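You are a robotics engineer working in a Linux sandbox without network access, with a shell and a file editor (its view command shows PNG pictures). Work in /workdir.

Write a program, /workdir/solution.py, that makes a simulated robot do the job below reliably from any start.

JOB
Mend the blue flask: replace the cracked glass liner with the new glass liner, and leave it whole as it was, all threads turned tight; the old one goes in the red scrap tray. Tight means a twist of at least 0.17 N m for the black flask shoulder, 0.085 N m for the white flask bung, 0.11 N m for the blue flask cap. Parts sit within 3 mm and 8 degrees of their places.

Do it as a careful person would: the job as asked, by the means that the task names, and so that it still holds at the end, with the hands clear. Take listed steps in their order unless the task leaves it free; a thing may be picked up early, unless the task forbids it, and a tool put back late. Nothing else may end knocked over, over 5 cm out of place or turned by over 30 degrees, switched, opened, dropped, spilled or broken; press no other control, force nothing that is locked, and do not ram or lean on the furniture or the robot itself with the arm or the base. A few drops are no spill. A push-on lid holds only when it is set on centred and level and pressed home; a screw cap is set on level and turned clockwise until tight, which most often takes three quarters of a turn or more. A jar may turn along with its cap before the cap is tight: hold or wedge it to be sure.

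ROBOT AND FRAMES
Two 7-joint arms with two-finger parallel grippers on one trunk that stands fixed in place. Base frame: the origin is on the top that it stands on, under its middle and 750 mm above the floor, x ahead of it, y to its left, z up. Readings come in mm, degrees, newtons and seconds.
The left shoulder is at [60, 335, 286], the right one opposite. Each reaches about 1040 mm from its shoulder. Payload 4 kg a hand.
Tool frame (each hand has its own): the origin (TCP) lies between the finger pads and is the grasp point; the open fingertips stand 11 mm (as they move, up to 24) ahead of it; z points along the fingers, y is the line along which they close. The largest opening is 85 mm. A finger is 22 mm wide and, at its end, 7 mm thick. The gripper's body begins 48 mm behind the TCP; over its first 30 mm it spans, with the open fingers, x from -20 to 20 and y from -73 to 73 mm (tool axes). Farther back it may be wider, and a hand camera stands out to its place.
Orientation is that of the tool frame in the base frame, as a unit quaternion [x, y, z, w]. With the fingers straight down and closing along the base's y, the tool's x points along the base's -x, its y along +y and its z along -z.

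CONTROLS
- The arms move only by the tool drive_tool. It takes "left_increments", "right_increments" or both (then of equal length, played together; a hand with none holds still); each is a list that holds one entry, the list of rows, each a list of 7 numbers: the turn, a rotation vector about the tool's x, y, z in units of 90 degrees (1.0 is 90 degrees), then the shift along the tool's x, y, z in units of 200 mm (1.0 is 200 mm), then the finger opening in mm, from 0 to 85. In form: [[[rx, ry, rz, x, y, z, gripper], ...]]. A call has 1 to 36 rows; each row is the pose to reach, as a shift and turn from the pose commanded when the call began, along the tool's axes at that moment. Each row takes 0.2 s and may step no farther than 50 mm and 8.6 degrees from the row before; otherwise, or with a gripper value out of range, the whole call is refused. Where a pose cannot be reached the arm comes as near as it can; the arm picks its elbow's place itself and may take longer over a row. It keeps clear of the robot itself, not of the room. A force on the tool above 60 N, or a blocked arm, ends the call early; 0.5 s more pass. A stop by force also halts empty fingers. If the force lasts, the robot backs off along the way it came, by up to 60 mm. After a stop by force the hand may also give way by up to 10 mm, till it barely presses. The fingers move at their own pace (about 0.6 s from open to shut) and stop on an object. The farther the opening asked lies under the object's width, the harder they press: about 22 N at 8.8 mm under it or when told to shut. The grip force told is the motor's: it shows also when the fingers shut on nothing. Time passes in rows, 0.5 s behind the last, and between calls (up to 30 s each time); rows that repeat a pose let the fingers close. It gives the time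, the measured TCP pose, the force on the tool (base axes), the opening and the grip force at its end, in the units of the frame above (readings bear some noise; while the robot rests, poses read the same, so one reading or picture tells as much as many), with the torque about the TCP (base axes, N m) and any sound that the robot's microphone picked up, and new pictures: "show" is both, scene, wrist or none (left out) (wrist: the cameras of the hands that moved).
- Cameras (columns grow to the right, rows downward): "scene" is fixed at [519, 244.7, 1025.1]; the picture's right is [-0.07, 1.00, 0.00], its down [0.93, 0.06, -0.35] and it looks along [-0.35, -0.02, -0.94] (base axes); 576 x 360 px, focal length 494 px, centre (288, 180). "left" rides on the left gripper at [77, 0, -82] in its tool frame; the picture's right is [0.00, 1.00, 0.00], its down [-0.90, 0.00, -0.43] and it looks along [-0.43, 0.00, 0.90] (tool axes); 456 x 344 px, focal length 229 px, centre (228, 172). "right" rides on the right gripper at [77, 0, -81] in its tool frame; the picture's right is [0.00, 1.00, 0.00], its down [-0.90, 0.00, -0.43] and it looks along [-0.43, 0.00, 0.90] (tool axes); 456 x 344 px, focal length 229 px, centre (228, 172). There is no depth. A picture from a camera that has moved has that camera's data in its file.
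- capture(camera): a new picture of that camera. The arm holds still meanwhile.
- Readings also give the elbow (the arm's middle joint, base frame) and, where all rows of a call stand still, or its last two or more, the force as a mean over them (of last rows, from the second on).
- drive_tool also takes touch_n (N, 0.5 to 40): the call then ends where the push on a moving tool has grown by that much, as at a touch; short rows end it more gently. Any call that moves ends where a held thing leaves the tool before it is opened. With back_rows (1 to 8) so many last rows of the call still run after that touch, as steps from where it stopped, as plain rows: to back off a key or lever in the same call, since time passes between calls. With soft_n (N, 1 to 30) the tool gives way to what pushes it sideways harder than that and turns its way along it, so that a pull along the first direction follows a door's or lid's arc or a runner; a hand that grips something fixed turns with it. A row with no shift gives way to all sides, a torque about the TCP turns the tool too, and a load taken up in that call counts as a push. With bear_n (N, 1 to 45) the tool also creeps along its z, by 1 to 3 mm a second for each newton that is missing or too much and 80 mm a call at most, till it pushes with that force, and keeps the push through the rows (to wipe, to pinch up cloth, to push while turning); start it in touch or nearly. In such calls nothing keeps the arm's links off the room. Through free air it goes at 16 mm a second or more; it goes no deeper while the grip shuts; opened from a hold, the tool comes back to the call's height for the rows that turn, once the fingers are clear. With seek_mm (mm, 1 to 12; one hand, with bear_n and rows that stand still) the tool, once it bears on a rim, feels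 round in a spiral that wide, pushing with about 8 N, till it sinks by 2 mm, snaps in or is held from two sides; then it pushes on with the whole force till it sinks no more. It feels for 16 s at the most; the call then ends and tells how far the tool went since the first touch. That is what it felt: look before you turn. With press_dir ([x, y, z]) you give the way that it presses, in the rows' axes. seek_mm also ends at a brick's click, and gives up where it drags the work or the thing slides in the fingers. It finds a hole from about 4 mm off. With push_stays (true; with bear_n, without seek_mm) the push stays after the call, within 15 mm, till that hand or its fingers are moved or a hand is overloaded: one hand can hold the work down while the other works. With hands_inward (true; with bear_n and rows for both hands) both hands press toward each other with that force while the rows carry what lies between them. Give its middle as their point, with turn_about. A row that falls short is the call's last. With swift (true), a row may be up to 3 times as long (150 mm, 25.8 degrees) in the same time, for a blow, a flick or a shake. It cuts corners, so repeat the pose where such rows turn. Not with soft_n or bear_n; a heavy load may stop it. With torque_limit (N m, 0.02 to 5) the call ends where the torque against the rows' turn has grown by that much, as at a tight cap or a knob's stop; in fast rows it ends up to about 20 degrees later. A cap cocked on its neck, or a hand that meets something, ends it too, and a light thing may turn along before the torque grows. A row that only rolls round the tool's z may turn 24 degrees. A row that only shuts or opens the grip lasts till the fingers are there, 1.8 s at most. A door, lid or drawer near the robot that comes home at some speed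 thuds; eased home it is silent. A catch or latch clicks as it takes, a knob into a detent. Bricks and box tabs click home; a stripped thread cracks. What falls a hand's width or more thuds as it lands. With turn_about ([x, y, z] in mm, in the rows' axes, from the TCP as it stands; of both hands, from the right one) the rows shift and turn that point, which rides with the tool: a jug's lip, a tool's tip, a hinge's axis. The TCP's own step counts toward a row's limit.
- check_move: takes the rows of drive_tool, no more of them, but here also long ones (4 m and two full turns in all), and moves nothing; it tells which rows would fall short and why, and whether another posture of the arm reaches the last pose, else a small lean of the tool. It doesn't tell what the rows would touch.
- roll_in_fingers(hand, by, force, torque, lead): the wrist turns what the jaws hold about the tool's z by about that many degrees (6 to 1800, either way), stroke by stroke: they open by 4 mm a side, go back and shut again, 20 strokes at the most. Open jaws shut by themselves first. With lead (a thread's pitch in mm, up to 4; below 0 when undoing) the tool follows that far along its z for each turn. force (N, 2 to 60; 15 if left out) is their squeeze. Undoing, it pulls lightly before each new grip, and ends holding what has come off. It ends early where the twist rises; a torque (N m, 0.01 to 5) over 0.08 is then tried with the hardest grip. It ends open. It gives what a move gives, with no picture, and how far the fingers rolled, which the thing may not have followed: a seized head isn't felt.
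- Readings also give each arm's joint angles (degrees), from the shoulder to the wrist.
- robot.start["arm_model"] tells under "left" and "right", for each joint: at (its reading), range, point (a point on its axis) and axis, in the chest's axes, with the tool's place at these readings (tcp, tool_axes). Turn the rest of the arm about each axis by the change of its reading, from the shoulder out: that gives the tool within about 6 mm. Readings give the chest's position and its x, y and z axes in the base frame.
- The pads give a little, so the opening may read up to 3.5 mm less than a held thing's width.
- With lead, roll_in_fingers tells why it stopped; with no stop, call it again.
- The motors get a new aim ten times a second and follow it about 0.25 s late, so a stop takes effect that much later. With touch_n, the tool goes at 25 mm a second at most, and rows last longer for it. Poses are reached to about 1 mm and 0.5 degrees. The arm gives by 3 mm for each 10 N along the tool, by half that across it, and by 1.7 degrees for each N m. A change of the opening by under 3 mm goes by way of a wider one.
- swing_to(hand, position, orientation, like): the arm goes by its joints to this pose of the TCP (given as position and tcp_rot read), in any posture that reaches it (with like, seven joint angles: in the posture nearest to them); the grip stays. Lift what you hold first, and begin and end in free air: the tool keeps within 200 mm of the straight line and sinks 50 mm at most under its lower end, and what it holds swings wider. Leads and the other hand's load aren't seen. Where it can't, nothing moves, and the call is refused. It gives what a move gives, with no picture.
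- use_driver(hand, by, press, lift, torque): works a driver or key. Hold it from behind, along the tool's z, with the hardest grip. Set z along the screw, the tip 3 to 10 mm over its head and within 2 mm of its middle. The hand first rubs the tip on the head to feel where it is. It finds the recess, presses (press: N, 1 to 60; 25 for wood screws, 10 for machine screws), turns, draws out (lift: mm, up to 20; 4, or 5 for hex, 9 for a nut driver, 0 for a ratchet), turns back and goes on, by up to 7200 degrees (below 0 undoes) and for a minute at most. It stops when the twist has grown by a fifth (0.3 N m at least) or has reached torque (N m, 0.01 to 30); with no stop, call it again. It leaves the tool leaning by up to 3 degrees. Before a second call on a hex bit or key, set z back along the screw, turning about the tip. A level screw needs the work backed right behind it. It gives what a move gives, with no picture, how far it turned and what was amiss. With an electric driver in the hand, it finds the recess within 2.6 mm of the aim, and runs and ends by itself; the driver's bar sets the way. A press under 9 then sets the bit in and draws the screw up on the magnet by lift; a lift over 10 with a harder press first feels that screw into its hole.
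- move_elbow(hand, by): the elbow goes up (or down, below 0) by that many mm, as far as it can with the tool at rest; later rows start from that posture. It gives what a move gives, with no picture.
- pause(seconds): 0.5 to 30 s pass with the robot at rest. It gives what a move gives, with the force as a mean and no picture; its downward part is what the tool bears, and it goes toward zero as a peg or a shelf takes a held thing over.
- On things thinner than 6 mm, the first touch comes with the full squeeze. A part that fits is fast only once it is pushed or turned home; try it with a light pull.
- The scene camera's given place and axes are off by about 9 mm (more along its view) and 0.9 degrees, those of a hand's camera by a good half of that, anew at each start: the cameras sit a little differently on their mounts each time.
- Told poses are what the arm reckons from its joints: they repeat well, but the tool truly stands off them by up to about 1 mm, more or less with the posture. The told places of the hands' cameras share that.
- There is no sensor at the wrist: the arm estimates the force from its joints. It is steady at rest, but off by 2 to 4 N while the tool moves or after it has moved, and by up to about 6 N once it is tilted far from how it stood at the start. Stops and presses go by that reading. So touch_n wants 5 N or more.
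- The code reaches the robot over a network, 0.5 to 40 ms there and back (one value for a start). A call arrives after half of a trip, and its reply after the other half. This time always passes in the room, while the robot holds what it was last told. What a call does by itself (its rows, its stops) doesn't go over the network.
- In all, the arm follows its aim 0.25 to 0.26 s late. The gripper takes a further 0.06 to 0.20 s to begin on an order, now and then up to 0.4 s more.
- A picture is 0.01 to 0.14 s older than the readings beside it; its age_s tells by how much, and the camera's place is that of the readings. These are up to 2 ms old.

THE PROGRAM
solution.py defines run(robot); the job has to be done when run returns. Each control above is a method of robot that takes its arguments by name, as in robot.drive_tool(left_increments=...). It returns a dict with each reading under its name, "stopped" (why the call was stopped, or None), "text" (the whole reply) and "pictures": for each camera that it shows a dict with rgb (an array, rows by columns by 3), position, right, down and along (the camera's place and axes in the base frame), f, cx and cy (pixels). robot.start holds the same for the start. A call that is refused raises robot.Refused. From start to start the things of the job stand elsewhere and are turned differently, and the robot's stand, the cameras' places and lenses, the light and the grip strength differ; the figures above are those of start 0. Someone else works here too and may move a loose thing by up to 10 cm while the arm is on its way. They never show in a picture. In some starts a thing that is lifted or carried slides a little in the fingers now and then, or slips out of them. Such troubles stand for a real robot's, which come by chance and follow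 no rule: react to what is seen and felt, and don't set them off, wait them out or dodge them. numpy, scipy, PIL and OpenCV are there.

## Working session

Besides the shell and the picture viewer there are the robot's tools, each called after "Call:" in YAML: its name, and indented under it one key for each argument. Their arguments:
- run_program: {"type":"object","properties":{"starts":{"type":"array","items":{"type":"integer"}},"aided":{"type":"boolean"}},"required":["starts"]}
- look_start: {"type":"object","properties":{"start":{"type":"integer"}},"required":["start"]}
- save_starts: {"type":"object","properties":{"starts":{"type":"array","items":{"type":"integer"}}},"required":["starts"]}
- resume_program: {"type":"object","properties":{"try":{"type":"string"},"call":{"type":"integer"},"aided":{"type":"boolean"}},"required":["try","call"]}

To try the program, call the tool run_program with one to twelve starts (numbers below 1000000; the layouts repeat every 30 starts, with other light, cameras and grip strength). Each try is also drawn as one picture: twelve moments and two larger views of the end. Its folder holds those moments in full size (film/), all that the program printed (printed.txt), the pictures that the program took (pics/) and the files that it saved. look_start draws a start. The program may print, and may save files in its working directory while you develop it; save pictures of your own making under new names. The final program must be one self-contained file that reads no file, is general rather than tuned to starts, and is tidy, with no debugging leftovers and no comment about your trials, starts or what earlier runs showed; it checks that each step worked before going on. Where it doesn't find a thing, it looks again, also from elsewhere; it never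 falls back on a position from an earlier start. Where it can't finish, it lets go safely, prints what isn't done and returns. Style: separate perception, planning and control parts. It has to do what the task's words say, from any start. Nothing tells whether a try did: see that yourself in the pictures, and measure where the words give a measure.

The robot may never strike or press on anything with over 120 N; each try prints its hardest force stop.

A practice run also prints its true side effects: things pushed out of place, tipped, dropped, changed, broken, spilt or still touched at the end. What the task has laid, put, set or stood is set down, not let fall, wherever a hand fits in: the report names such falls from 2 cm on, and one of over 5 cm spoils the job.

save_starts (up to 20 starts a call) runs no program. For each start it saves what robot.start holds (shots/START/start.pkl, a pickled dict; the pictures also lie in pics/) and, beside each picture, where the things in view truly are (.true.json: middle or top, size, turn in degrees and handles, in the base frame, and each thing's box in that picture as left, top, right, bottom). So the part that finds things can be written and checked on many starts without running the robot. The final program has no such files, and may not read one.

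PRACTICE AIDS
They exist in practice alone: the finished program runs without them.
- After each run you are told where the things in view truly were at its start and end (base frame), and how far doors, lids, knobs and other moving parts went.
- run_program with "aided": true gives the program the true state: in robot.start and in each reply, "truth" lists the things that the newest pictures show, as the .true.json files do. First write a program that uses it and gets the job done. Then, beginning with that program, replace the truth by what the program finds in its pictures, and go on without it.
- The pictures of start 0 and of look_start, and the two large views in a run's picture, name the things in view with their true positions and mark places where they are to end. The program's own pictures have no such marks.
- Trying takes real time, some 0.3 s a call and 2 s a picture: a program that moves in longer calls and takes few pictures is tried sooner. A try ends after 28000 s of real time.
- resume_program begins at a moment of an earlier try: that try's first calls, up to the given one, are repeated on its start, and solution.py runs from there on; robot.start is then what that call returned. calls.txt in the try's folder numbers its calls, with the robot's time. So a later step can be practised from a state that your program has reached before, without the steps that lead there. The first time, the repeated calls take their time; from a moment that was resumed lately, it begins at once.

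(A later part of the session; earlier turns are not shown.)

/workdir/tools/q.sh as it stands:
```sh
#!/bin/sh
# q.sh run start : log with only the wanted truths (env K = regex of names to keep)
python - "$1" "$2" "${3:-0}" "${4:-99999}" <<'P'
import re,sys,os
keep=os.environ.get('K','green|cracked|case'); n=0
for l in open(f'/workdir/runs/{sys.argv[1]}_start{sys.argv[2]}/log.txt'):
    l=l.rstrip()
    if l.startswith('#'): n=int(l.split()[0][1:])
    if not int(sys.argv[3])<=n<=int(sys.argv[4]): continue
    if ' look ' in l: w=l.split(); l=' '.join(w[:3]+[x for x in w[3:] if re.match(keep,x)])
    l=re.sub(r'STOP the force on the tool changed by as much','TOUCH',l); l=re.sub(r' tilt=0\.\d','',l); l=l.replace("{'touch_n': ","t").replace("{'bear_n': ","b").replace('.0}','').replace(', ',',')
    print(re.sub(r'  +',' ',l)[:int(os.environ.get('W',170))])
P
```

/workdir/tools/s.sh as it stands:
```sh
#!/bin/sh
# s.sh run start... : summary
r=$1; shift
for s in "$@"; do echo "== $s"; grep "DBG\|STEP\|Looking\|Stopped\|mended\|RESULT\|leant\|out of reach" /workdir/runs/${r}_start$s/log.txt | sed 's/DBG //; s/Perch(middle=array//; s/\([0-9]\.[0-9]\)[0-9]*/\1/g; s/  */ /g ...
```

```bash
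cd /workdir; for s in 60 35 47; do echo "=== $s"; grep -n "out of reach" runs/064_start$s/log.txt | head -1; n=$(grep "out of reach" runs/064_start$s/log.txt | head -1 | cut -d' ' -f1 | tr -d '#'); K='xx' W=260 tools/q.sh 064 $s $((n-7)) $((n+2)); done; grep -c "out of reach" runs/064_*/log.txt; grep -h "out of reach" runs/064_start47/calls.txt | head -3; head -c 600 runs/064_start47/calls.txt
```

```text
=== 60
252:#223 [442.7] r n=36  p=[175.2, 281.9, 251.0] yaw=-110 tilt=0.4 F=[-0.4, -0.4, 3.7] w=15.0  right hand out of reach, approached as far as the arm can: row 34 (row 34: the arm would meet the other arm; s
#216 [418.9] l n=3 p=[175.1,353.8,251.4] yaw=-169 tilt=24.2 F=[0.4,-0.6,-0.1] w=33.2
#217 [419.8] l n=2 p=[175.5,349.4,251.4] yaw=-169 tilt=24.2 F=[1.6,0.4,-0.2] w=33.2
#218 [426.4] l n=31 t7 p=[175.5,349.2,166.9] yaw=-169 tilt=24.0 F=[2.6,0.6,0.7] w=33.2 TOUCH
DBG insert [-0. -2.3] 166.9 167.0
#219 [427.5] l n=1 p=[175.5,348.3,166.9] yaw=-169 tilt=24.0 F=[1.3,-0.7,0.4] w=56.3
#220 [428.6] l n=3 p=[175.5,348.1,215.3] yaw=-169 tilt=23.9 F=[1.0,-1.4,1.6] w=56.3
STEP 6 put the buffer ring back after call 220
#221 [434.0] l n=24 p=[171.1,565.2,449.8] yaw=-115 F=[1.7,-1.1,1.4] w=56.3
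#222 [435.1] r n=1 p=[169.7,-567.5,448.1] yaw=-245 F=[0.1,-1.0,2.2] w=15.0
#223 [442.7] r n=36 p=[175.2,281.9,251.0] yaw=-110 F=[-0.4,-0.4,3.7] w=15.0 right hand out of reach,approached as far as the arm can: row 34 (row 34: the arm would meet the other arm; s
#224 [443.6] r n=2 p=[175.3,281.5,251.4] yaw=-110 F=[0.0,-0.9,3.5] w=15.0
#225 [444.3] r n=3 p=[175.3,281.5,251.4] yaw=-110 F=[-0.4,-1.0,3.5] w=15.0 right hand out of reach,approached as far as the arm can: row 1 (row 1: the arm would meet the other arm; sho
=== 35
259:#230 [505.2] l n=31  p=[267.2, -106.9, 55.6] yaw=-15 tilt=0.3 F=[-0.4, 1.6, -1.0] w=39.2  left hand out of reach, approached as far as the arm can: row 1 (row 1: the arm would meet the robot's body; s
#223 [494.3] l n=1 p=[267.0,-106.9,23.8] yaw=-115 F=[-0.3,0.3,0.9] w=56.1
#224 [495.2] l n=2 p=[267.4,-106.9,56.3] yaw=-114 F=[-1.1,1.7,-0.3] w=56.1
#225 [498.6] l n=14 p=[267.2,-107.2,56.1] yaw=-15 F=[-0.2,0.5,-0.5] w=56.1
#226 [499.6] l n=2 p=[267.2,-107.2,56.2] yaw=-15 F=[0.2,1.4,0.2] w=56.1
#227 [501.5] l n=7 t7 p=[266.6,-107.2,23.8] yaw=-15 F=[-0.6,1.6,-0.4] w=56.1
#228 [503.1] l n=1 p=[266.4,-107.1,24.3] yaw=-15 F=[-0.1,1.6,-0.5] w=39.2
#229 [504.4] l n=4 p=[267.4,-106.9,54.7] yaw=-15 F=[-0.3,1.8,-1.9] w=39.2
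#230 [505.2] l n=31 p=[267.2,-106.9,55.6] yaw=-15 F=[-0.4,1.6,-1.0] w=39.2 left hand out of reach,approached as far as the arm can: row 1 (row 1: the arm would meet the robot's body; s
#231 [505.9] l n=16 p=[267.2,-106.9,55.5] yaw=-15 F=[-0.5,1.7,-0.7] w=39.2 left hand out of reach,approached as far as the arm can: row 1 (row 1: the arm would meet the robot's body; s
#232 [506.6] l n=16 p=[267.2,-106.9,55.4] yaw=-15 F=[-0.6,1.5,-1.0] w=39.2 left hand out of reach,approached as far as the arm can: row 1 (row 1: the arm would meet the robot's body; s
=== 47
103:#99 [229.8] r n=25  p=[117.5, 211.8, 257.2] yaw=-156 tilt=0.3 F=[1.3, -2.3, -2.5] w=58.8  right hand out of reach, approached as far as the arm can: row 18 (row 18: the arm would meet the other arm; s
#92 [218.5] r n=4 p=[175.4,351.1,175.1] yaw=-170 F=[0.1,-1.6,-1.9] w=79.9
#93 [219.4] r n=2 p=[175.2,351.4,176.6] yaw=-170 F=[-1.1,-1.8,-2.2] w=79.9
#94 [221.0] r n=1 p=[175.2,351.3,176.7] yaw=-170 F=[-0.4,-1.7,-2.4] w=58.8
#95 [221.7] r n=1 p=[175.2,351.4,176.7] yaw=-170 F=[-0.1,-1.6,-2.7] w=58.8
#96 [224.2] r n=10 p=[175.4,351.6,225.9] yaw=-170 tilt=1.4 F=[0.2,-1.3,-3.1] w=58.8
#97 [225.5] r n=3 p=[175.3,351.6,300.4] yaw=-170 tilt=7.7 F=[1.2,-2.1,-3.0] w=58.8
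#98 look right
#99 [229.8] r n=25 p=[117.5,211.8,257.2] yaw=-156 F=[1.3,-2.3,-2.5] w=58.8 right hand out of reach,approached as far as the arm can: row 18 (row 18: the arm would meet the other arm; s
#100 [230.5] r n=6 p=[117.6,211.5,256.5] yaw=-156 F=[0.8,-2.3,-1.2] w=58.8 right hand out of reach,approached as far as the arm can: row 1 (row 1: the arm would meet the other arm; sho
#101 [231.2] r n=6 p=[117.6,211.5,256.5] yaw=-156 F=[0.5,-2.5,-1.1] w=58.8 right hand out of reach,approached as far as the arm can: row 1 (row 1: the arm would meet the other arm; sho
runs/064_start32/log.txt:2
runs/064_start34/log.txt:0
runs/064_start35/log.txt:19
runs/064_start36/log.txt:0
runs/064_start37/log.txt:0
runs/064_start40/log.txt:0
runs/064_start47/log.txt:12
runs/064_start55/log.txt:0
runs/064_start56/log.txt:0
runs/064_start60/log.txt:6
runs/064_start61/log.txt:0
runs/064_start80/log.txt:0
1 5.7 s drive_tool
2 11.8 s drive_tool
3 15.2 s drive_tool
4 15.2 s capture
5 22.1 s drive_tool
6 23.4 s drive_tool
7 23.4 s capture
8 29.3 s drive_tool
9 29.3 s capture
10 35.2 s drive_tool
11 35.2 s capture
12 40.1 s drive_tool
13 40.1 s capture
14 45.3 s drive_tool
15 45.3 s capture
16 50.5 s drive_tool
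17 50.5 s capture
18 56.6 s drive_tool
19 64.4 s drive_tool
20 65.1 s drive_tool
21 65.1 s capture
22 69.8 s drive_tool
23 69.8 s capture
24 74.5 s drive_tool
25 74.5 s capture
26 79.3 s drive_tool
27 79.3 s capture
28 84.6 s drive_tool
29 84.6 s capture
30 90.0 s drive_tool
31 90.0 s captur
```

```bash
cd /workdir; W=90 tools/s.sh 064 32 36; grep -h "DBG strip" runs/064_*/log.txt | tr '\n' ';' | sed 's/DBG //g; s/;strip /\nstrip /g'
```

```text
== 32
S0@0
S1@31;ledge 165.6 165.6;ledge 170.4 165.6;Looking again: the flask's top slipped out of the fingers.;#97 [240.0] move_r n=0 {'by': 129.4} p=[175.5, -100.9, 329.7] yaw=-117 tilt=0.1 F=[0.9, -0;#100 [248.2] move_r n=0 {'by': 130.5} p=[175.4, -100.9, 329.9] yaw=-247 tilt=0.2 F=[1.6, -
S1@101
S2@101;set down the pair of upper rings 24.4 24.0
S3@111;neck [ 176.6 -101.8];perch 0.9 ([ 176.6, -101.8, 143.5 ]), tilt=0.0, toward=0.0);strip 6.0 190.1 36.7;stripped 191.7 18.4;Looking again: the buffer ring slipped out of the fingers.
S3@138
S4@138;set down the cracked liner 154.5 155.0
S5@150;hover the new liner [ 298.6 -291.2] [ 299.0 -289.8];insert [0. 0.] 166.1 167.0
S6@173;press 15.5 166.7 166.0;neck [ 177.5 -102.3];Looking again: the buffer ring is not where it was.
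S6@198;press 15.5 166.6 166.0;neck [ 177.6 -102.3];Looking again: the buffer ring is not where it was.
S6@224;press 15.5 166.8 166.0;neck [ 177.7 -102.2];Looking again: the buffer ring is not where it was.
S6@251;press 15.5 166.6 166.0;neck [ 177.5 -102.1];Looking again: the buffer ring is not where it was.
S6@276;press 15.5 166.8 166.0;neck [ 177.4 -101.9];Looking again: the buffer ring is not where it was.
S6@301;press 15.5 166.6 166.0;neck [ 177.5 -102.1];Looking again: the buffer ring is not where it was.;Stopped: a part keeps going astray. Not done: put the buffer ring back; put the upper ring;
== 36
S0@0
S1@33;ledge 163.8 163.8;ledge 170.0 163.8;set down the flask's top 52.5 52.0
S2@91;set down the pair of upper rings 24.7 24.0
S3@101;neck [125.1 48.2];perch 0.7 ([125.1, 48.2, 143.5 ]), tilt=0.0, toward=0.0);strip 6.0 189.9 36.4;stripped 190.3 18.5;set down the buffer ring 24.3 25.5
S4@123;set down the cracked liner 155.5 155.0
S5@134;hover the new liner [ 61. -207.4] [ 60.2 -206.8];insert [0. 0.] 247.2 167.0;insert [-1.3 0. ] 247.2 167.0;insert [1.3 0. ] 247.1 167.0;insert [0.7 1.1] 247.3 167.0;insert [-0.7 -1.1] 247.2 167.0;insert [-0.6 1.1] 246.9 167.0;insert [ 0.7 -1.1] 247.2 167.0;insert [-2. -1.2] 247.1 167.0;insert [2. 1.1] 246.9 167.0;insert [0. 2.3] 167.4 167.0
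S6@218;press 15.5 166.7 166.0;neck [126.2 50.3];Looking again: the buffer ring is not where it was.
S6@244;press 15.5 166.7 166.0;neck [126.1 50.1];Looking again: the buffer ring is not where it was.
S6@270;press 15.5 166.6 166.0;neck [126.2 50.3];Looking again: the buffer ring is not where it was.
S6@296;press 15.5 166.8 166.0;neck [126.2 50.2];Looking again: the buffer ring is not where it was.
S6@321;press 15.5 166.6 166.0;neck [126.1 50.4];hover the buffer ring [182.2 -72.1] None;insert [0. 0.] 189.9 190.1;neck [125.8 50.3];perch 0.8 ([125.8, 50.3, 143.5 ]), tilt=0.0, toward=0.0)
S7@360;neck [126.0 50.2];hover the pair of upper rings [244. 9.] None;seals 172.0;press 27.0 169.2 169.0
S8@397;Looking again: the flask's top is not where it was.
S8@412;Looking again: the flask's top is not where it was.
S8@426;Looking again: the flask's top is not where it was.
S8@440;Looking again: the flask's top is not where it was.
S8@453;Looking again: the flask's top is not where it was.
S8@466;Looking again: the flask's top is not where it was.;Stopped: a part keeps going astray. Not done: put the top back; screw the shoulder tight; ;
strip 6.0 190.1 36.7;stripped 191.7 18.4
strip -6.0 190.2 34.4;stripped 190.5 26.0
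strip -6.0 190.4 34.3;stripped 190.7 18.0
strip 6.0 189.9 36.4;stripped 190.3 18.5
strip 6.0 190.0 34.8;stripped 192.8 6.9
strip 6.0 189.8 37.6;stripped 191.4 19.2
strip -6.0 190.2 34.6;stripped 191.4 18.5
strip -6.0 189.7 36.8;stripped 191.8 18.9
strip 6.0 190.6 34.6;stripped 190.5 45.4
strip 7.5 190.3 36.8;stripped 190.8 18.2
strip 6.0 189.7 35.2;stripped 190.7 18.5;
```

```bash
cd /workdir; wc -l src/*; cat src/a_base.py src/b_perception.py
```

```text
  142 src/a_base.py
  417 src/b_perception.py
  311 src/c_planning.py
  244 src/d_control.py
  125 src/e_search.py
  571 src/f_job.py
 1810 total
"""Mend the vacuum flask: swap its cracked glass liner for the new one.

The shoulder is unscrewed together with the bung and the cap that sit tight on
it, the three rings are laid aside, the liners are exchanged, and everything
goes back in reverse order.  Lengths are in mm, angles in degrees.
"""
import math
from collections import namedtuple
from contextlib import suppress

import cv2
import numpy as np
from scipy import ndimage, optimize
from scipy.spatial import cKDTree
from scipy.spatial.transform import Rotation

# ----------------------------------------------------------------------------
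# The parts
# ----------------------------------------------------------------------------

# An upright round part: its colour, its radius and that of its bore, the
# heights of its foot and top, its taper and the bevel of its top edge.
Drum = namedtuple("Drum", "colour radius bore foot top taper bevel", defaults=(0.0, 0.0))

# The room that something takes up on the bench.
Post = namedtuple("Post", "xy radius top")

# The parts as they sit in the whole flask, which stands in its holder.
CAP = Drum("blue", 30.0, 0.0, 147.0, 195.0, 1.5, 2.5)
SHOULDER = Drum("black", 32.0, 0.0, 120.0, 147.0)
CASE = Drum("blue", 30.0, 27.5, 40.0, 130.0)
LIP_SEAL = Drum("orange", 20.0, 13.0, 158.0, 169.0)
CENTRING_RING = Drum("yellow", 20.0, 17.0, 148.0, 158.0)
BUFFER_RING = Drum("green", 20.0, 17.0, 139.0, 148.0)

LINER_RADIUS, LINER_BODY, LINER_HEIGHT, LINER_SEAT = 26.5, 127.0, 150.0, 16.0
NECK_RADIUS, MOUTH_RADIUS = 16.2, 12.4
NECK_TOP = LINER_SEAT + LINER_HEIGHT
TRAY_RIM, TRAY_FLOOR = 35.0, 4.0

# What the hand carries as one piece: the part by which it is seen, the height of
# its foot in the flask, its radius, how far that foot hangs under the TCP, the
# range of the fingers' width on it, and the openings that let it go and hold it.
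Load = namedtuple("Load", "name drum seat radius hang widths opening hold", defaults=(56.0, 0.0))
TOP = Load("the flask's top", CAP, SHOULDER.foot, 33.0, 52.0, (56.0, 68.0), 80.0)
SEALS = Load("the pair of upper rings", LIP_SEAL, CENTRING_RING.foot, 20.0, 24.0, (36.0, 42.0))
# The buffer ring is soft.  Gripped across it squashes flat; held from inside it stays round.
BUFFER = Load("the buffer ring", BUFFER_RING, BUFFER_RING.foot, 28.0, 25.5, (5.0, 27.0))
BUFFER_BY_BORE = BUFFER._replace(radius=20.0, hang=29.0, widths=(12.0, 18.0), opening=3.0, hold=15.5)
BUFFER_BY_WALL = BUFFER._replace(radius=37.0, hang=26.5, widths=(2.5, 10.0), opening=30.0)
OLD_LINER = Load("the cracked liner", None, LINER_SEAT, LINER_RADIUS, 151.0, (30.0, 36.0))
NEW_LINER = OLD_LINER._replace(name="the new liner")
FLASK, TRAY, BENCH = "the flask", "the scrap tray", "the bench"


def lowered(drum, by):
    """The same part, standing so much lower."""
    return drum._replace(foot=drum.foot - by, top=drum.top - by)


def height_of(load):
    return load.drum.top - load.seat if load.drum else LINER_HEIGHT


def span_of(load):
    """An opening at which the fingers flank a load and leave it in view."""
    return max(load.opening, 56.0)


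def flask_posts(xy, top):
    """The holder's plate and collar, and what stands in it up to a height."""
    return [Post(xy, 72.0, 12.0), Post(xy, 42.0, CASE.foot), Post(xy, SHOULDER.radius, top)]


def posts_of(load, xy):
    """The room that a load takes up where it is set down."""
    if load.drum:
        return [Post(xy, load.radius, height_of(load))]
    return [Post(xy, LINER_RADIUS, LINER_BODY + TRAY_FLOOR), Post(xy, NECK_RADIUS, LINER_HEIGHT + TRAY_FLOOR)]


class Failure(Exception):
    """A step could not be done."""


class Lost(Failure):
    """A load is not where a hand had it or looked for it."""

    def __init__(self, hand, load, how):
        super().__init__(f"{load.name} {how}")
        self.hand, self.load = hand, load


# ----------------------------------------------------------------------------
# Geometry
# ----------------------------------------------------------------------------

UP = np.array([0.0, 0.0, 1.0])

# A place of the TCP.  The hand camera looks toward `yaw`; `lean` tips the
# fingers that way, about the line along which they close.
Pose = namedtuple("Pose", "point yaw lean", defaults=(0.0,))

# How a ring rests: the place of its middle, its tilt and the heading of its low side.
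Perch = namedtuple("Perch", "middle tilt toward")


def at(xy, z):
    return np.array([xy[0], xy[1], z], float)


def heading(angle):
    return np.array([math.cos(math.radians(angle)), math.sin(math.radians(angle))])


def rotated(vector, angle):
    return vector[0] * heading(angle) + vector[1] * heading(angle + 90.0)


def bearing(vector):
    return math.degrees(math.atan2(vector[1], vector[0]))


def wrapped(angle):
    return (angle + 180.0) % 360.0 - 180.0


def distance(a, b):
    return float(np.linalg.norm(np.asarray(a, float) - np.asarray(b, float)))


def attitude(yaw, lean=0.0):
    """The tool's axes (as columns) for fingers that point down."""
    turn = Rotation.from_euler("ZY", [yaw, -lean], degrees=True).as_matrix()
    return turn @ np.diag([-1.0, 1.0, -1.0])


def turn_between(a, b):
    """The rotation vector from axes a to axes b, in the axes a."""
    return Rotation.from_matrix(a.T @ b).as_rotvec(degrees=True)


# ----------------------------------------------------------------------------
# Perception
# ----------------------------------------------------------------------------

# Hue, its tolerance and the least saturation of the coloured parts.
PAINTS = {"red": (2.0, 9.0, 0.40), "orange": (21.0, 10.0, 0.42), "yellow": (45.0, 12.0, 0.42),
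          "green": (130.0, 35.0, 0.25), "blue": (213.0, 28.0, 0.32)}
# How far a hand camera may sit off its told place: shifts, then turns.
MOUNT_PLAY = np.array([3.5, 3.5, 9.0, 0.4, 0.4, 0.4])
# The part of the bench that is mapped: its middle, how far it reaches, and the size of a cell.
MAPPED = (230.0, 0.0), (330.0, 1050.0), 12.0


class Lens:
    """How a hand camera truly sits: a shift and a turn in its own axes."""

    def __init__(self):
        self.error = np.zeros(6)


class View:
    """A picture and the camera that took it."""

    def __init__(self, picture, lens=None):
        self.rgb = balanced(np.asarray(picture["rgb"], np.float32))
        self.lens = lens or Lens()
        self.told_place = np.array(picture["position"], float)
        self.told_axes = Rotation.from_matrix(np.array(
            [picture["right"], picture["down"], picture["along"]], float).T).as_matrix()
        self.focal = picture["f"]
        self.centre = np.array([picture["cx"], picture["cy"]]) - 0.5
        self.shades = {}

    def camera(self, error=None):
        error = self.lens.error if error is None else error
        turn = Rotation.from_rotvec(error[3:], degrees=True).as_matrix()
        return self.told_place + self.told_axes @ error[:3], self.told_axes @ turn

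    def project(self, points, error=None):
        place, axes = self.camera(error)
        local = (np.asarray(points, float) - place) @ axes
        depth = np.where(local[..., 2:] > 1.0, local[..., 2:], np.nan)
        return self.centre + self.focal * local[..., :2] / depth

    def sample(self, image, points):
        """The image's values where the points show in it; NaN outside the picture."""
        return picked(image, self.project(points))

    def shade(self, colour):
        """For each pixel, from 0 to 1, how well it has a colour."""
        if colour not in self.shades:
            self.shades[colour] = shade_of(self.rgb, colour).astype(np.float32)
        return self.shades[colour]


def picked(image, pixels):
    columns, rows = np.nan_to_num(pixels, nan=-9.0).reshape(-1, 2).T
    return ndimage.map_coordinates(image, [rows, columns], order=1, cval=np.nan).reshape(pixels.shape[:-1])


def ramp(values, low, high):
    return np.clip((values - low) / (high - low), 0.0, 1.0)


def balanced(rgb):
    """The picture without its colour cast, going by its greyish pixels."""
    most, least = rgb.max(-1), rgb.min(-1)
    grey = rgb[(most > 50.0) & (most < 215.0) & (least > 0.68 * most)]
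    if len(grey) < 500:
        return rgb
    return (rgb / np.median(grey / grey.mean(1, keepdims=True), 0)).clip(0, 255).astype(np.float32)


def shade_of(rgb, colour):
    hue, _, value = np.moveaxis(cv2.cvtColor(rgb, cv2.COLOR_RGB2HSV), -1, 0)
    saturation = np.ptp(rgb, axis=-1) / (value + 10.0)
    if colour == "black":
        return ramp(value, 75.0, 45.0) * ramp(saturation, 0.4, 0.25)
    middle, tolerance, least = PAINTS[colour]
    return (ramp(np.abs(wrapped(hue - middle)), 1.3 * tolerance, 0.8 * tolerance)
            * ramp(saturation, least - 0.08, least + 0.08))


def grid(centre, reach, step):
    """Places on the bench around a centre, as an array of rows by columns by 2."""
    offsets = [step * np.arange(-(r // step), r // step + 1) for r in np.broadcast_to(reach, 2)]
    return np.stack(np.meshgrid(*offsets, indexing="ij"), -1) + np.asarray(centre, float)[:2]


def raised(places, z):
    return np.concatenate([places, np.full(places.shape[:-1] + (1,), float(z))], -1)


def peak(places, scores):
    best = np.unravel_index(np.argmax(scores), scores.shape)
    return places[best], float(scores[best])


def clear_of(places, posts, gap):
    return np.all([np.linalg.norm(places - post.xy, axis=-1) >= post.radius + gap for post in posts], 0)


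def coloured(view, colour, places, radius, heights, angles=(-50, -25, 0, 25, 50)):
    """The share of a colour on arcs round each place; angles count from the camera's side."""
    toward = view.camera()[0][:2] - places
    toward = toward / (np.linalg.norm(toward, axis=-1, keepdims=True) + 1e-9)
    aside = np.stack([-toward[..., 1], toward[..., 0]], -1)
    shown = [view.sample(view.shade(colour), raised(
        places + radius * (toward * heading(a)[0] + aside * heading(a)[1]), z))
        for z in heights for a in angles]
    return np.nan_to_num(shown).mean(0)


def drum_likeness(view, drum, places):
    """How much the picture shows a part at each place: its colour, and none around it."""
    all_round = range(0, 360, 30)
    face = (drum.radius + drum.bore) / 2 if drum.bore else drum.radius - 7.0
    top = coloured(view, drum.colour, places, face, [drum.top], all_round)
    side = coloured(view, drum.colour, places, drum.radius, [(drum.foot + 3 * drum.top) / 4])
    around = coloured(view, drum.colour, places, 1.3 * drum.radius, [drum.top], range(90, 271, 30))
    return (0.7 * top + 0.3 * side) * (1.0 - around)


def flask_likeness(view, places):
    """How much the picture shows a blue cap, black band and blue case at each place."""
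    band = coloured(view, "black", places, SHOULDER.radius, (128, 139), (-50, 0, 50))
    case = coloured(view, "blue", places, CASE.radius, (55, 80, 100), (-50, 0, 50))
    return drum_likeness(view, CAP, places) * (0.3 + 0.35 * band + 0.35 * case)


def spot_flask(views):
    """The rough place of the whole flask, or None."""
    places = grid((200.0, 50.0), (250.0, 850.0), 6.0)
    place, likeness = peak(places, sum(flask_likeness(view, places) for view in views))
    return place if likeness > 0.2 else None


def spot_drum(views, drum, around, reach, elsewhere=()):
    """The rough place of a coloured part, clear of some posts, or None."""
    places = grid(around, reach, 3.0)
    likeness = sum(drum_likeness(view, drum, places) for view in views)
    place, likeness = peak(places, likeness * clear_of(places, elsewhere, drum.radius - 5.0))
    return place if likeness > 0.6 else None


def outline(view, drum, xy, count=80):
    """A part's silhouette: points relative to its axis, and outward normals in the picture."""
    circle = np.array([heading(angle) for angle in np.arange(0.0, 360.0, 4.0)])
    points = np.vstack([raised(circle * radius, z) for radius, z in (
        (drum.radius, drum.foot), (drum.radius - drum.taper, drum.top - drum.bevel),
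        (drum.radius - drum.taper - drum.bevel, drum.top))])
    pixels = view.project(points + at(xy, 0.0))
    if np.isnan(pixels).any():
        return np.zeros((0, 3)), np.zeros((0, 2))
    hull = cv2.convexHull(pixels.astype(np.float32), returnPoints=False)[:, 0]
    hull = np.append(hull, hull[0])
    sides = np.diff(pixels[hull], axis=0)
    marks = np.concatenate([[0.0], np.cumsum(np.linalg.norm(sides, axis=1))])
    stops = np.linspace(0.0, marks[-1], count, endpoint=False)
    along = sides[np.searchsorted(marks, stops, side="right") - 1]
    return (np.stack([np.interp(stops, marks, column) for column in points[hull].T], 1),
            np.stack([along[:, 1], -along[:, 0]], 1) / np.linalg.norm(along, axis=1, keepdims=True))


def edges(view, drum, xy, reach):
    """Where a part's colour ends near its expected outline: (points, normals, pixels)."""
    points, normals = outline(view, drum, xy)
    steps = np.arange(-reach - 3.0, reach + 3.1, 0.5)
    expected = view.project(points + at(xy, 0.0))
    track = expected[:, None] + steps[:, None] * normals[:, None]
    rgb = np.stack([picked(view.rgb[..., channel], track) for channel in range(3)], -1)
    shade = picked(view.shade(drum.colour), track)
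    slope = np.linalg.norm(np.gradient(rgb, axis=1), axis=-1)[:, 6:-6]
    inside, outside = shade[:, 2:-10], np.maximum(shade[:, 9:-3], shade[:, 12:])
    ending = np.nan_to_num(inside - outside) > 0.6
    rows = np.arange(len(points))
    best = np.argmax(np.nan_to_num(slope) * ending, axis=1).clip(1, slope.shape[1] - 2)
    before, middle, after = (slope[rows, best + k] for k in (-1, 0, 1))
    found = ending[rows, best] & (middle > before) & (middle >= after) & (middle > 4.0)
    between = (after - before)[found] / (4 * middle - 2 * before - 2 * after)[found]
    shift = steps[6:-6][best[found]] + 0.5 * between
    return points[found], normals[found], expected[found] + shift[:, None] * normals[found]


def fit_outline(views, drum, xy, calibrate=False):
    """(xy, the share of the outline that fits).  It can correct the views' lens as well."""
    lens, share = views[0].lens, 0.0
    for reach in (14.0, 8.0, 4.0, 3.0) if calibrate else (7.0, 3.0, 3.0):
        found = [edges(view, drum, xy, reach) for view in views]
        if sum(len(points) for points, _, _ in found) < 12:
            return xy, 0.0

        def misses(values):
            error = values[2:] if calibrate else None
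            return np.concatenate([
                ((view.project(points + at(values, 0.0), error) - pixels) * normals).sum(1)
                for view, (points, normals, pixels) in zip(views, found)])

        def cost(values):
            robust = np.log1p((misses(values) / (0.2 * reach)) ** 2) ** 0.5 * np.sign(misses(values))
            return np.append(robust, values[2:] / MOUNT_PLAY if calibrate else [])

        values = optimize.least_squares(cost, np.append(xy, lens.error if calibrate else [])).x
        xy, share = values[:2], np.sum(np.abs(misses(values)) < 1.2) / (80.0 * len(views))
        if calibrate:
            lens.error = values[2:]
    return xy, float(share)


def locate(views, drum, around, reach):
    """The exact place of a coloured part near a place, or None."""
    places = grid(around, reach, 1.5 if drum.bore else 4.0)
    xy, likeness = peak(places, sum(drum_likeness(view, drum, places) for view in views))
    if likeness < 0.4:
        return None
    xy, share = fit_outline(views, drum, xy)
    return xy if share > 0.3 else None


def mouth_likeness(view, places, top):
    """How much the picture shows a liner's mouth, a light ring round a hole, at each place."""
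    step = places[1, 0, 0] - places[0, 0, 0]
    light = view.sample(np.log(view.rgb.mean(-1) + 25.0), raised(places, top))
    slopes = np.nan_to_num([ndimage.gaussian_filter(light, 0.7 / step, order=order) / step
                            for order in ((1, 0), (0, 1))])
    x, y = (slopes / np.hypot(np.hypot(*slopes), 0.05)).astype(np.float32)
    offsets = grid((0.0, 0.0), NECK_RADIUS + 3.0, step)
    radius = np.linalg.norm(offsets, axis=-1)
    u, v = np.moveaxis(offsets, -1, 0) / np.maximum(radius, step)

    def on_circle(size, *terms):
        weights = np.exp(-0.5 * ((radius - size) / 0.6) ** 2)
        return sum(cv2.filter2D(field, -1, (kernel * weights / weights.sum()).astype(np.float32),
                                borderType=cv2.BORDER_CONSTANT) for field, kernel in terms)

    def edge_on(size):
        return on_circle(size, (x * x - y * y, u * u - v * v), (x * y, 4 * u * v))

    brighter = on_circle(MOUTH_RADIUS, (x, u), (y, v))
    return (edge_on(MOUTH_RADIUS) + edge_on(NECK_RADIUS) + brighter) / 3.0


def spot_liner(views, around, reach, elsewhere, clutter):
    """The rough place of a liner that stands on the open bench, clear of some posts, or None."""
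    places = grid(around, reach, 1.0)
    votes = ndimage.uniform_filter(sum(
        ndimage.maximum_filter(ramp(mouth_likeness(view, places, LINER_HEIGHT), 0.3, 0.6), 5)
        for view in views), 3)
    votes *= clear_of(places, elsewhere, LINER_RADIUS - 5.0)
    for _ in range(8):
        place, count = peak(places, votes)
        if count < 1.3:
            break
        near = clutter[np.linalg.norm(clutter[:, :2] - place, axis=1) < 60.0]
        if np.sum((2.0 * near[:, 2]) ** 2 * (near[:, 3] > 60.0)) < 0.5 * math.pi * 60.0 ** 2:
            return place
        votes[np.linalg.norm(places - place, axis=-1) < 20.0] = 0.0
    return None


def locate_mouth(view, top, around, reach):
    """The exact place of a liner's mouth at a height, or None."""
    places = grid(around, reach + 25.0, 0.25)
    near = np.linalg.norm(places - around, axis=-1) <= reach
    place, likeness = peak(places, mouth_likeness(view, places, top) * near)
    return place if likeness > 0.4 else None


def sight_mouth(views, top, around):
    """The place of a liner's mouth, or None, from views that err alike along their lines of sight."""
    sightings = [(view, locate_mouth(view, top, around, 14.0)) for view in views]
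    sightings = [(view, place) for view, place in sightings if place is not None]
    if len(sightings) < 2:
        return None
    rows = [np.column_stack([np.eye(2), heading(bearing(place - view.camera()[0][:2]))])
            for view, place in sightings]
    places = [place for _, place in sightings]
    return np.linalg.lstsq(np.vstack(rows + [[0.0, 0.0, 0.15]]), np.append(places, 0.0), rcond=None)[0][:2]


def locate_load(view, load, around, reach):
    """The exact place of a load that stands on the bench, or None."""
    if load.drum:
        return locate([view], lowered(load.drum, load.seat), around, reach)
    return locate_mouth(view, LINER_HEIGHT, around, reach)


def ring_shows(view, ring, axis, play=0.0):
    """Whether the near side of a ring shows at its height, about an axis."""
    places = grid(axis, play, 1.0)
    angles = (-30, -15, 0, 15, 30)
    return max(coloured(view, ring.colour, places, ring.radius, (ring.foot + 3.0, ring.top - 3.0), angles).max(),
               coloured(view, ring.colour, places, (ring.radius + ring.bore) / 2, [ring.top], angles).max()) > 0.6


def perches(ring, axis):
    """The ways in which a loose ring can rest on the neck: level, or cocked on the rim."""
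    half = (ring.top - ring.foot) / 2
    for z in np.arange(ring.foot + half, NECK_TOP + half + 1.0, 4.5):
        yield Perch(at(axis, z), 0.0, 0.0)
    for tilt in np.arange(20.0, 61.0, 5.0):
        aside = NECK_RADIUS + heading(tilt) @ (-ring.bore, half)
        for toward in np.arange(0.0, 360.0, 15.0):
            yield Perch(at(axis + aside * heading(toward), NECK_TOP - np.interp(tilt, (35, 55), (2.5, 5.5))),
                        tilt, toward)


def perch_likeness(views, ring, axis, perch):
    """The share of a perched ring that has its colour, of what the neck does not hide."""
    circle = np.array([heading(angle) for angle in range(0, 360, 10)]) * (ring.radius + ring.bore) / 2
    turn = Rotation.from_euler("ZY", [perch.toward, perch.tilt], degrees=True)
    points = perch.middle + turn.apply(np.vstack([raised(circle, z) for z in (-3.0, 3.0)]))
    shown = []
    for view in views:
        rays = view.camera()[0] - points
        parts = np.linspace(0.0, 1.0, 6)[:, None] * np.maximum(NECK_TOP - points[:, 2], 0.0) / rays[:, 2]
        passing = np.linalg.norm((points + parts[..., None] * rays)[..., :2] - axis, axis=-1).min(0)
        shown += list(view.sample(view.shade(ring.colour), points[
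            (passing > NECK_RADIUS) | (points[:, 2] > NECK_TOP)]))
    return np.nan_to_num(shown).mean()


def find_perch(views, ring, axis):
    """How a ring rests on the neck, or None if it is not there."""
    likeness, perch = max(((perch_likeness(views, ring, axis, perch), perch) for perch in perches(ring, axis)),
                          key=lambda option: option[0])
    print("DBG perch", round(likeness, 2), perch)
    return perch if likeness > 0.35 else None


def is_seated(perch):
    return perch.middle[2] < BUFFER_RING.top + 2.0


def on_flask(views, load, axis):
    """Whether a load rests in or on the flask, in its seat or caught above it."""
    if load.drum is None:
        return sight_mouth(views, NECK_TOP, axis) is not None
    if load.drum is BUFFER_RING:
        return find_perch(views, BUFFER_RING, axis) is not None
    return any(spot_drum(views, lowered(load.drum, -rise), axis, 9.0) is not None for rise in range(0, 25, 6))


def tray_floor(views, around, reach):
    """(places, depth): how far each place lies inside the red tray, in mm."""
    places = grid(around, reach, 3.0)
    depth = np.zeros(places.shape[:2])
    for view in views:
        red = cv2.morphologyEx(np.uint8(view.shade("red") > 0.5), cv2.MORPH_OPEN, np.ones((5, 5)))
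        outlines = cv2.findContours(red, cv2.RETR_EXTERNAL, cv2.CHAIN_APPROX_SIMPLE)[0]
        if not outlines:
            continue
        largest = max(map(cv2.contourArea, outlines))
        pieces = [piece for piece in outlines if cv2.contourArea(piece) >= 0.2 * largest]
        whole = cv2.fillConvexPoly(np.zeros(red.shape, np.float32), cv2.convexHull(np.vstack(pieces)), 1.0)
        inside = np.all([view.sample(whole, raised(places, z)) > 0.5 for z in (0.0, TRAY_RIM)], 0)
        if red.sum() > 0.4 * whole.sum():
            depth = np.maximum(depth, 3.0 * ndimage.distance_transform_edt(np.pad(inside, 1))[1:-1, 1:-1])
    return places, depth


def spot_tray(views, around, reach):
    """The place where a liner stands farthest from the tray's walls, or None."""
    places, depth = tray_floor(views, around, reach)
    if depth.max() < LINER_RADIUS + 15.0:
        return None
    return places[depth >= depth.max() - 4.0].mean(0)


def in_tray(view, xy):
    """Whether a liner stands clear of the tray's walls at a place."""
    _, depth = tray_floor([view], xy, 90.0)
    return depth[len(depth) // 2, len(depth) // 2] > LINER_RADIUS + 8.0


def robot_mask(view, capsules):
    """The pixels that the camera's own fingers or other parts of the robot may cover."""
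    mask = np.zeros(view.rgb.shape[:2], np.uint8)
    mask[int(0.62 * len(mask)):] = 1
    place, axes = view.camera()
    for begin, end, radius in capsules:
        for point in np.linspace(begin, end, 20):
            depth = (point - place) @ axes[:, 2]
            if depth > 30.0:
                size = 1.15 * radius * view.focal * distance(point, place) ** 0.5 / depth ** 1.5
                cv2.circle(mask, view.project(point).astype(int).tolist(), int(size), 1, -1)
    return mask > 0


def bare_bench(view, capsules):
    """For each pixel, whether it shows the plain grey bench."""
    smooth = cv2.GaussianBlur(view.rgb, (0, 0), 1.2)
    light = smooth.mean(-1)
    plain = ((np.ptp(smooth, axis=-1) < 0.10 * light + 3.0) & (light > 45.0)
             & (ndimage.morphological_gradient(light, 5) < 0.12 * light + 2.0)
             & ~robot_mask(view, capsules))
    usual = np.median(light[plain]) if plain.any() else 0.0
    return (plain & (light > 0.55 * usual) & (light < 1.45 * usual)).astype(np.float32)


def clutter_of(views, capsules):
    """What stands on the bench or was not seen, as rows of x, y, radius and height.

    A point is empty where the bench or the tray shows through it in two pictures.
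    """
    places, step = grid(*MAPPED), MAPPED[2]
    levels = np.arange(0.0, 300.0, step)
    clear = np.zeros(levels.shape + places.shape[:2])
    for view in views:
        bench = bare_bench(view, capsules)
        low = np.maximum(bench, view.shade("red"))
        clear += [view.sample(low if z > TRAY_RIM else bench, raised(places, z)) > 0.5 for z in levels]
    clear[:, [0, -1]] = clear[:, :, [0, -1]] = 0
    clear[-1] = 2
    heights = levels[np.argmax(clear >= 2, 0)]
    return np.column_stack([places[heights > 0], np.full(np.sum(heights > 0), step / 2),
                            heights[heights > 0]])
```

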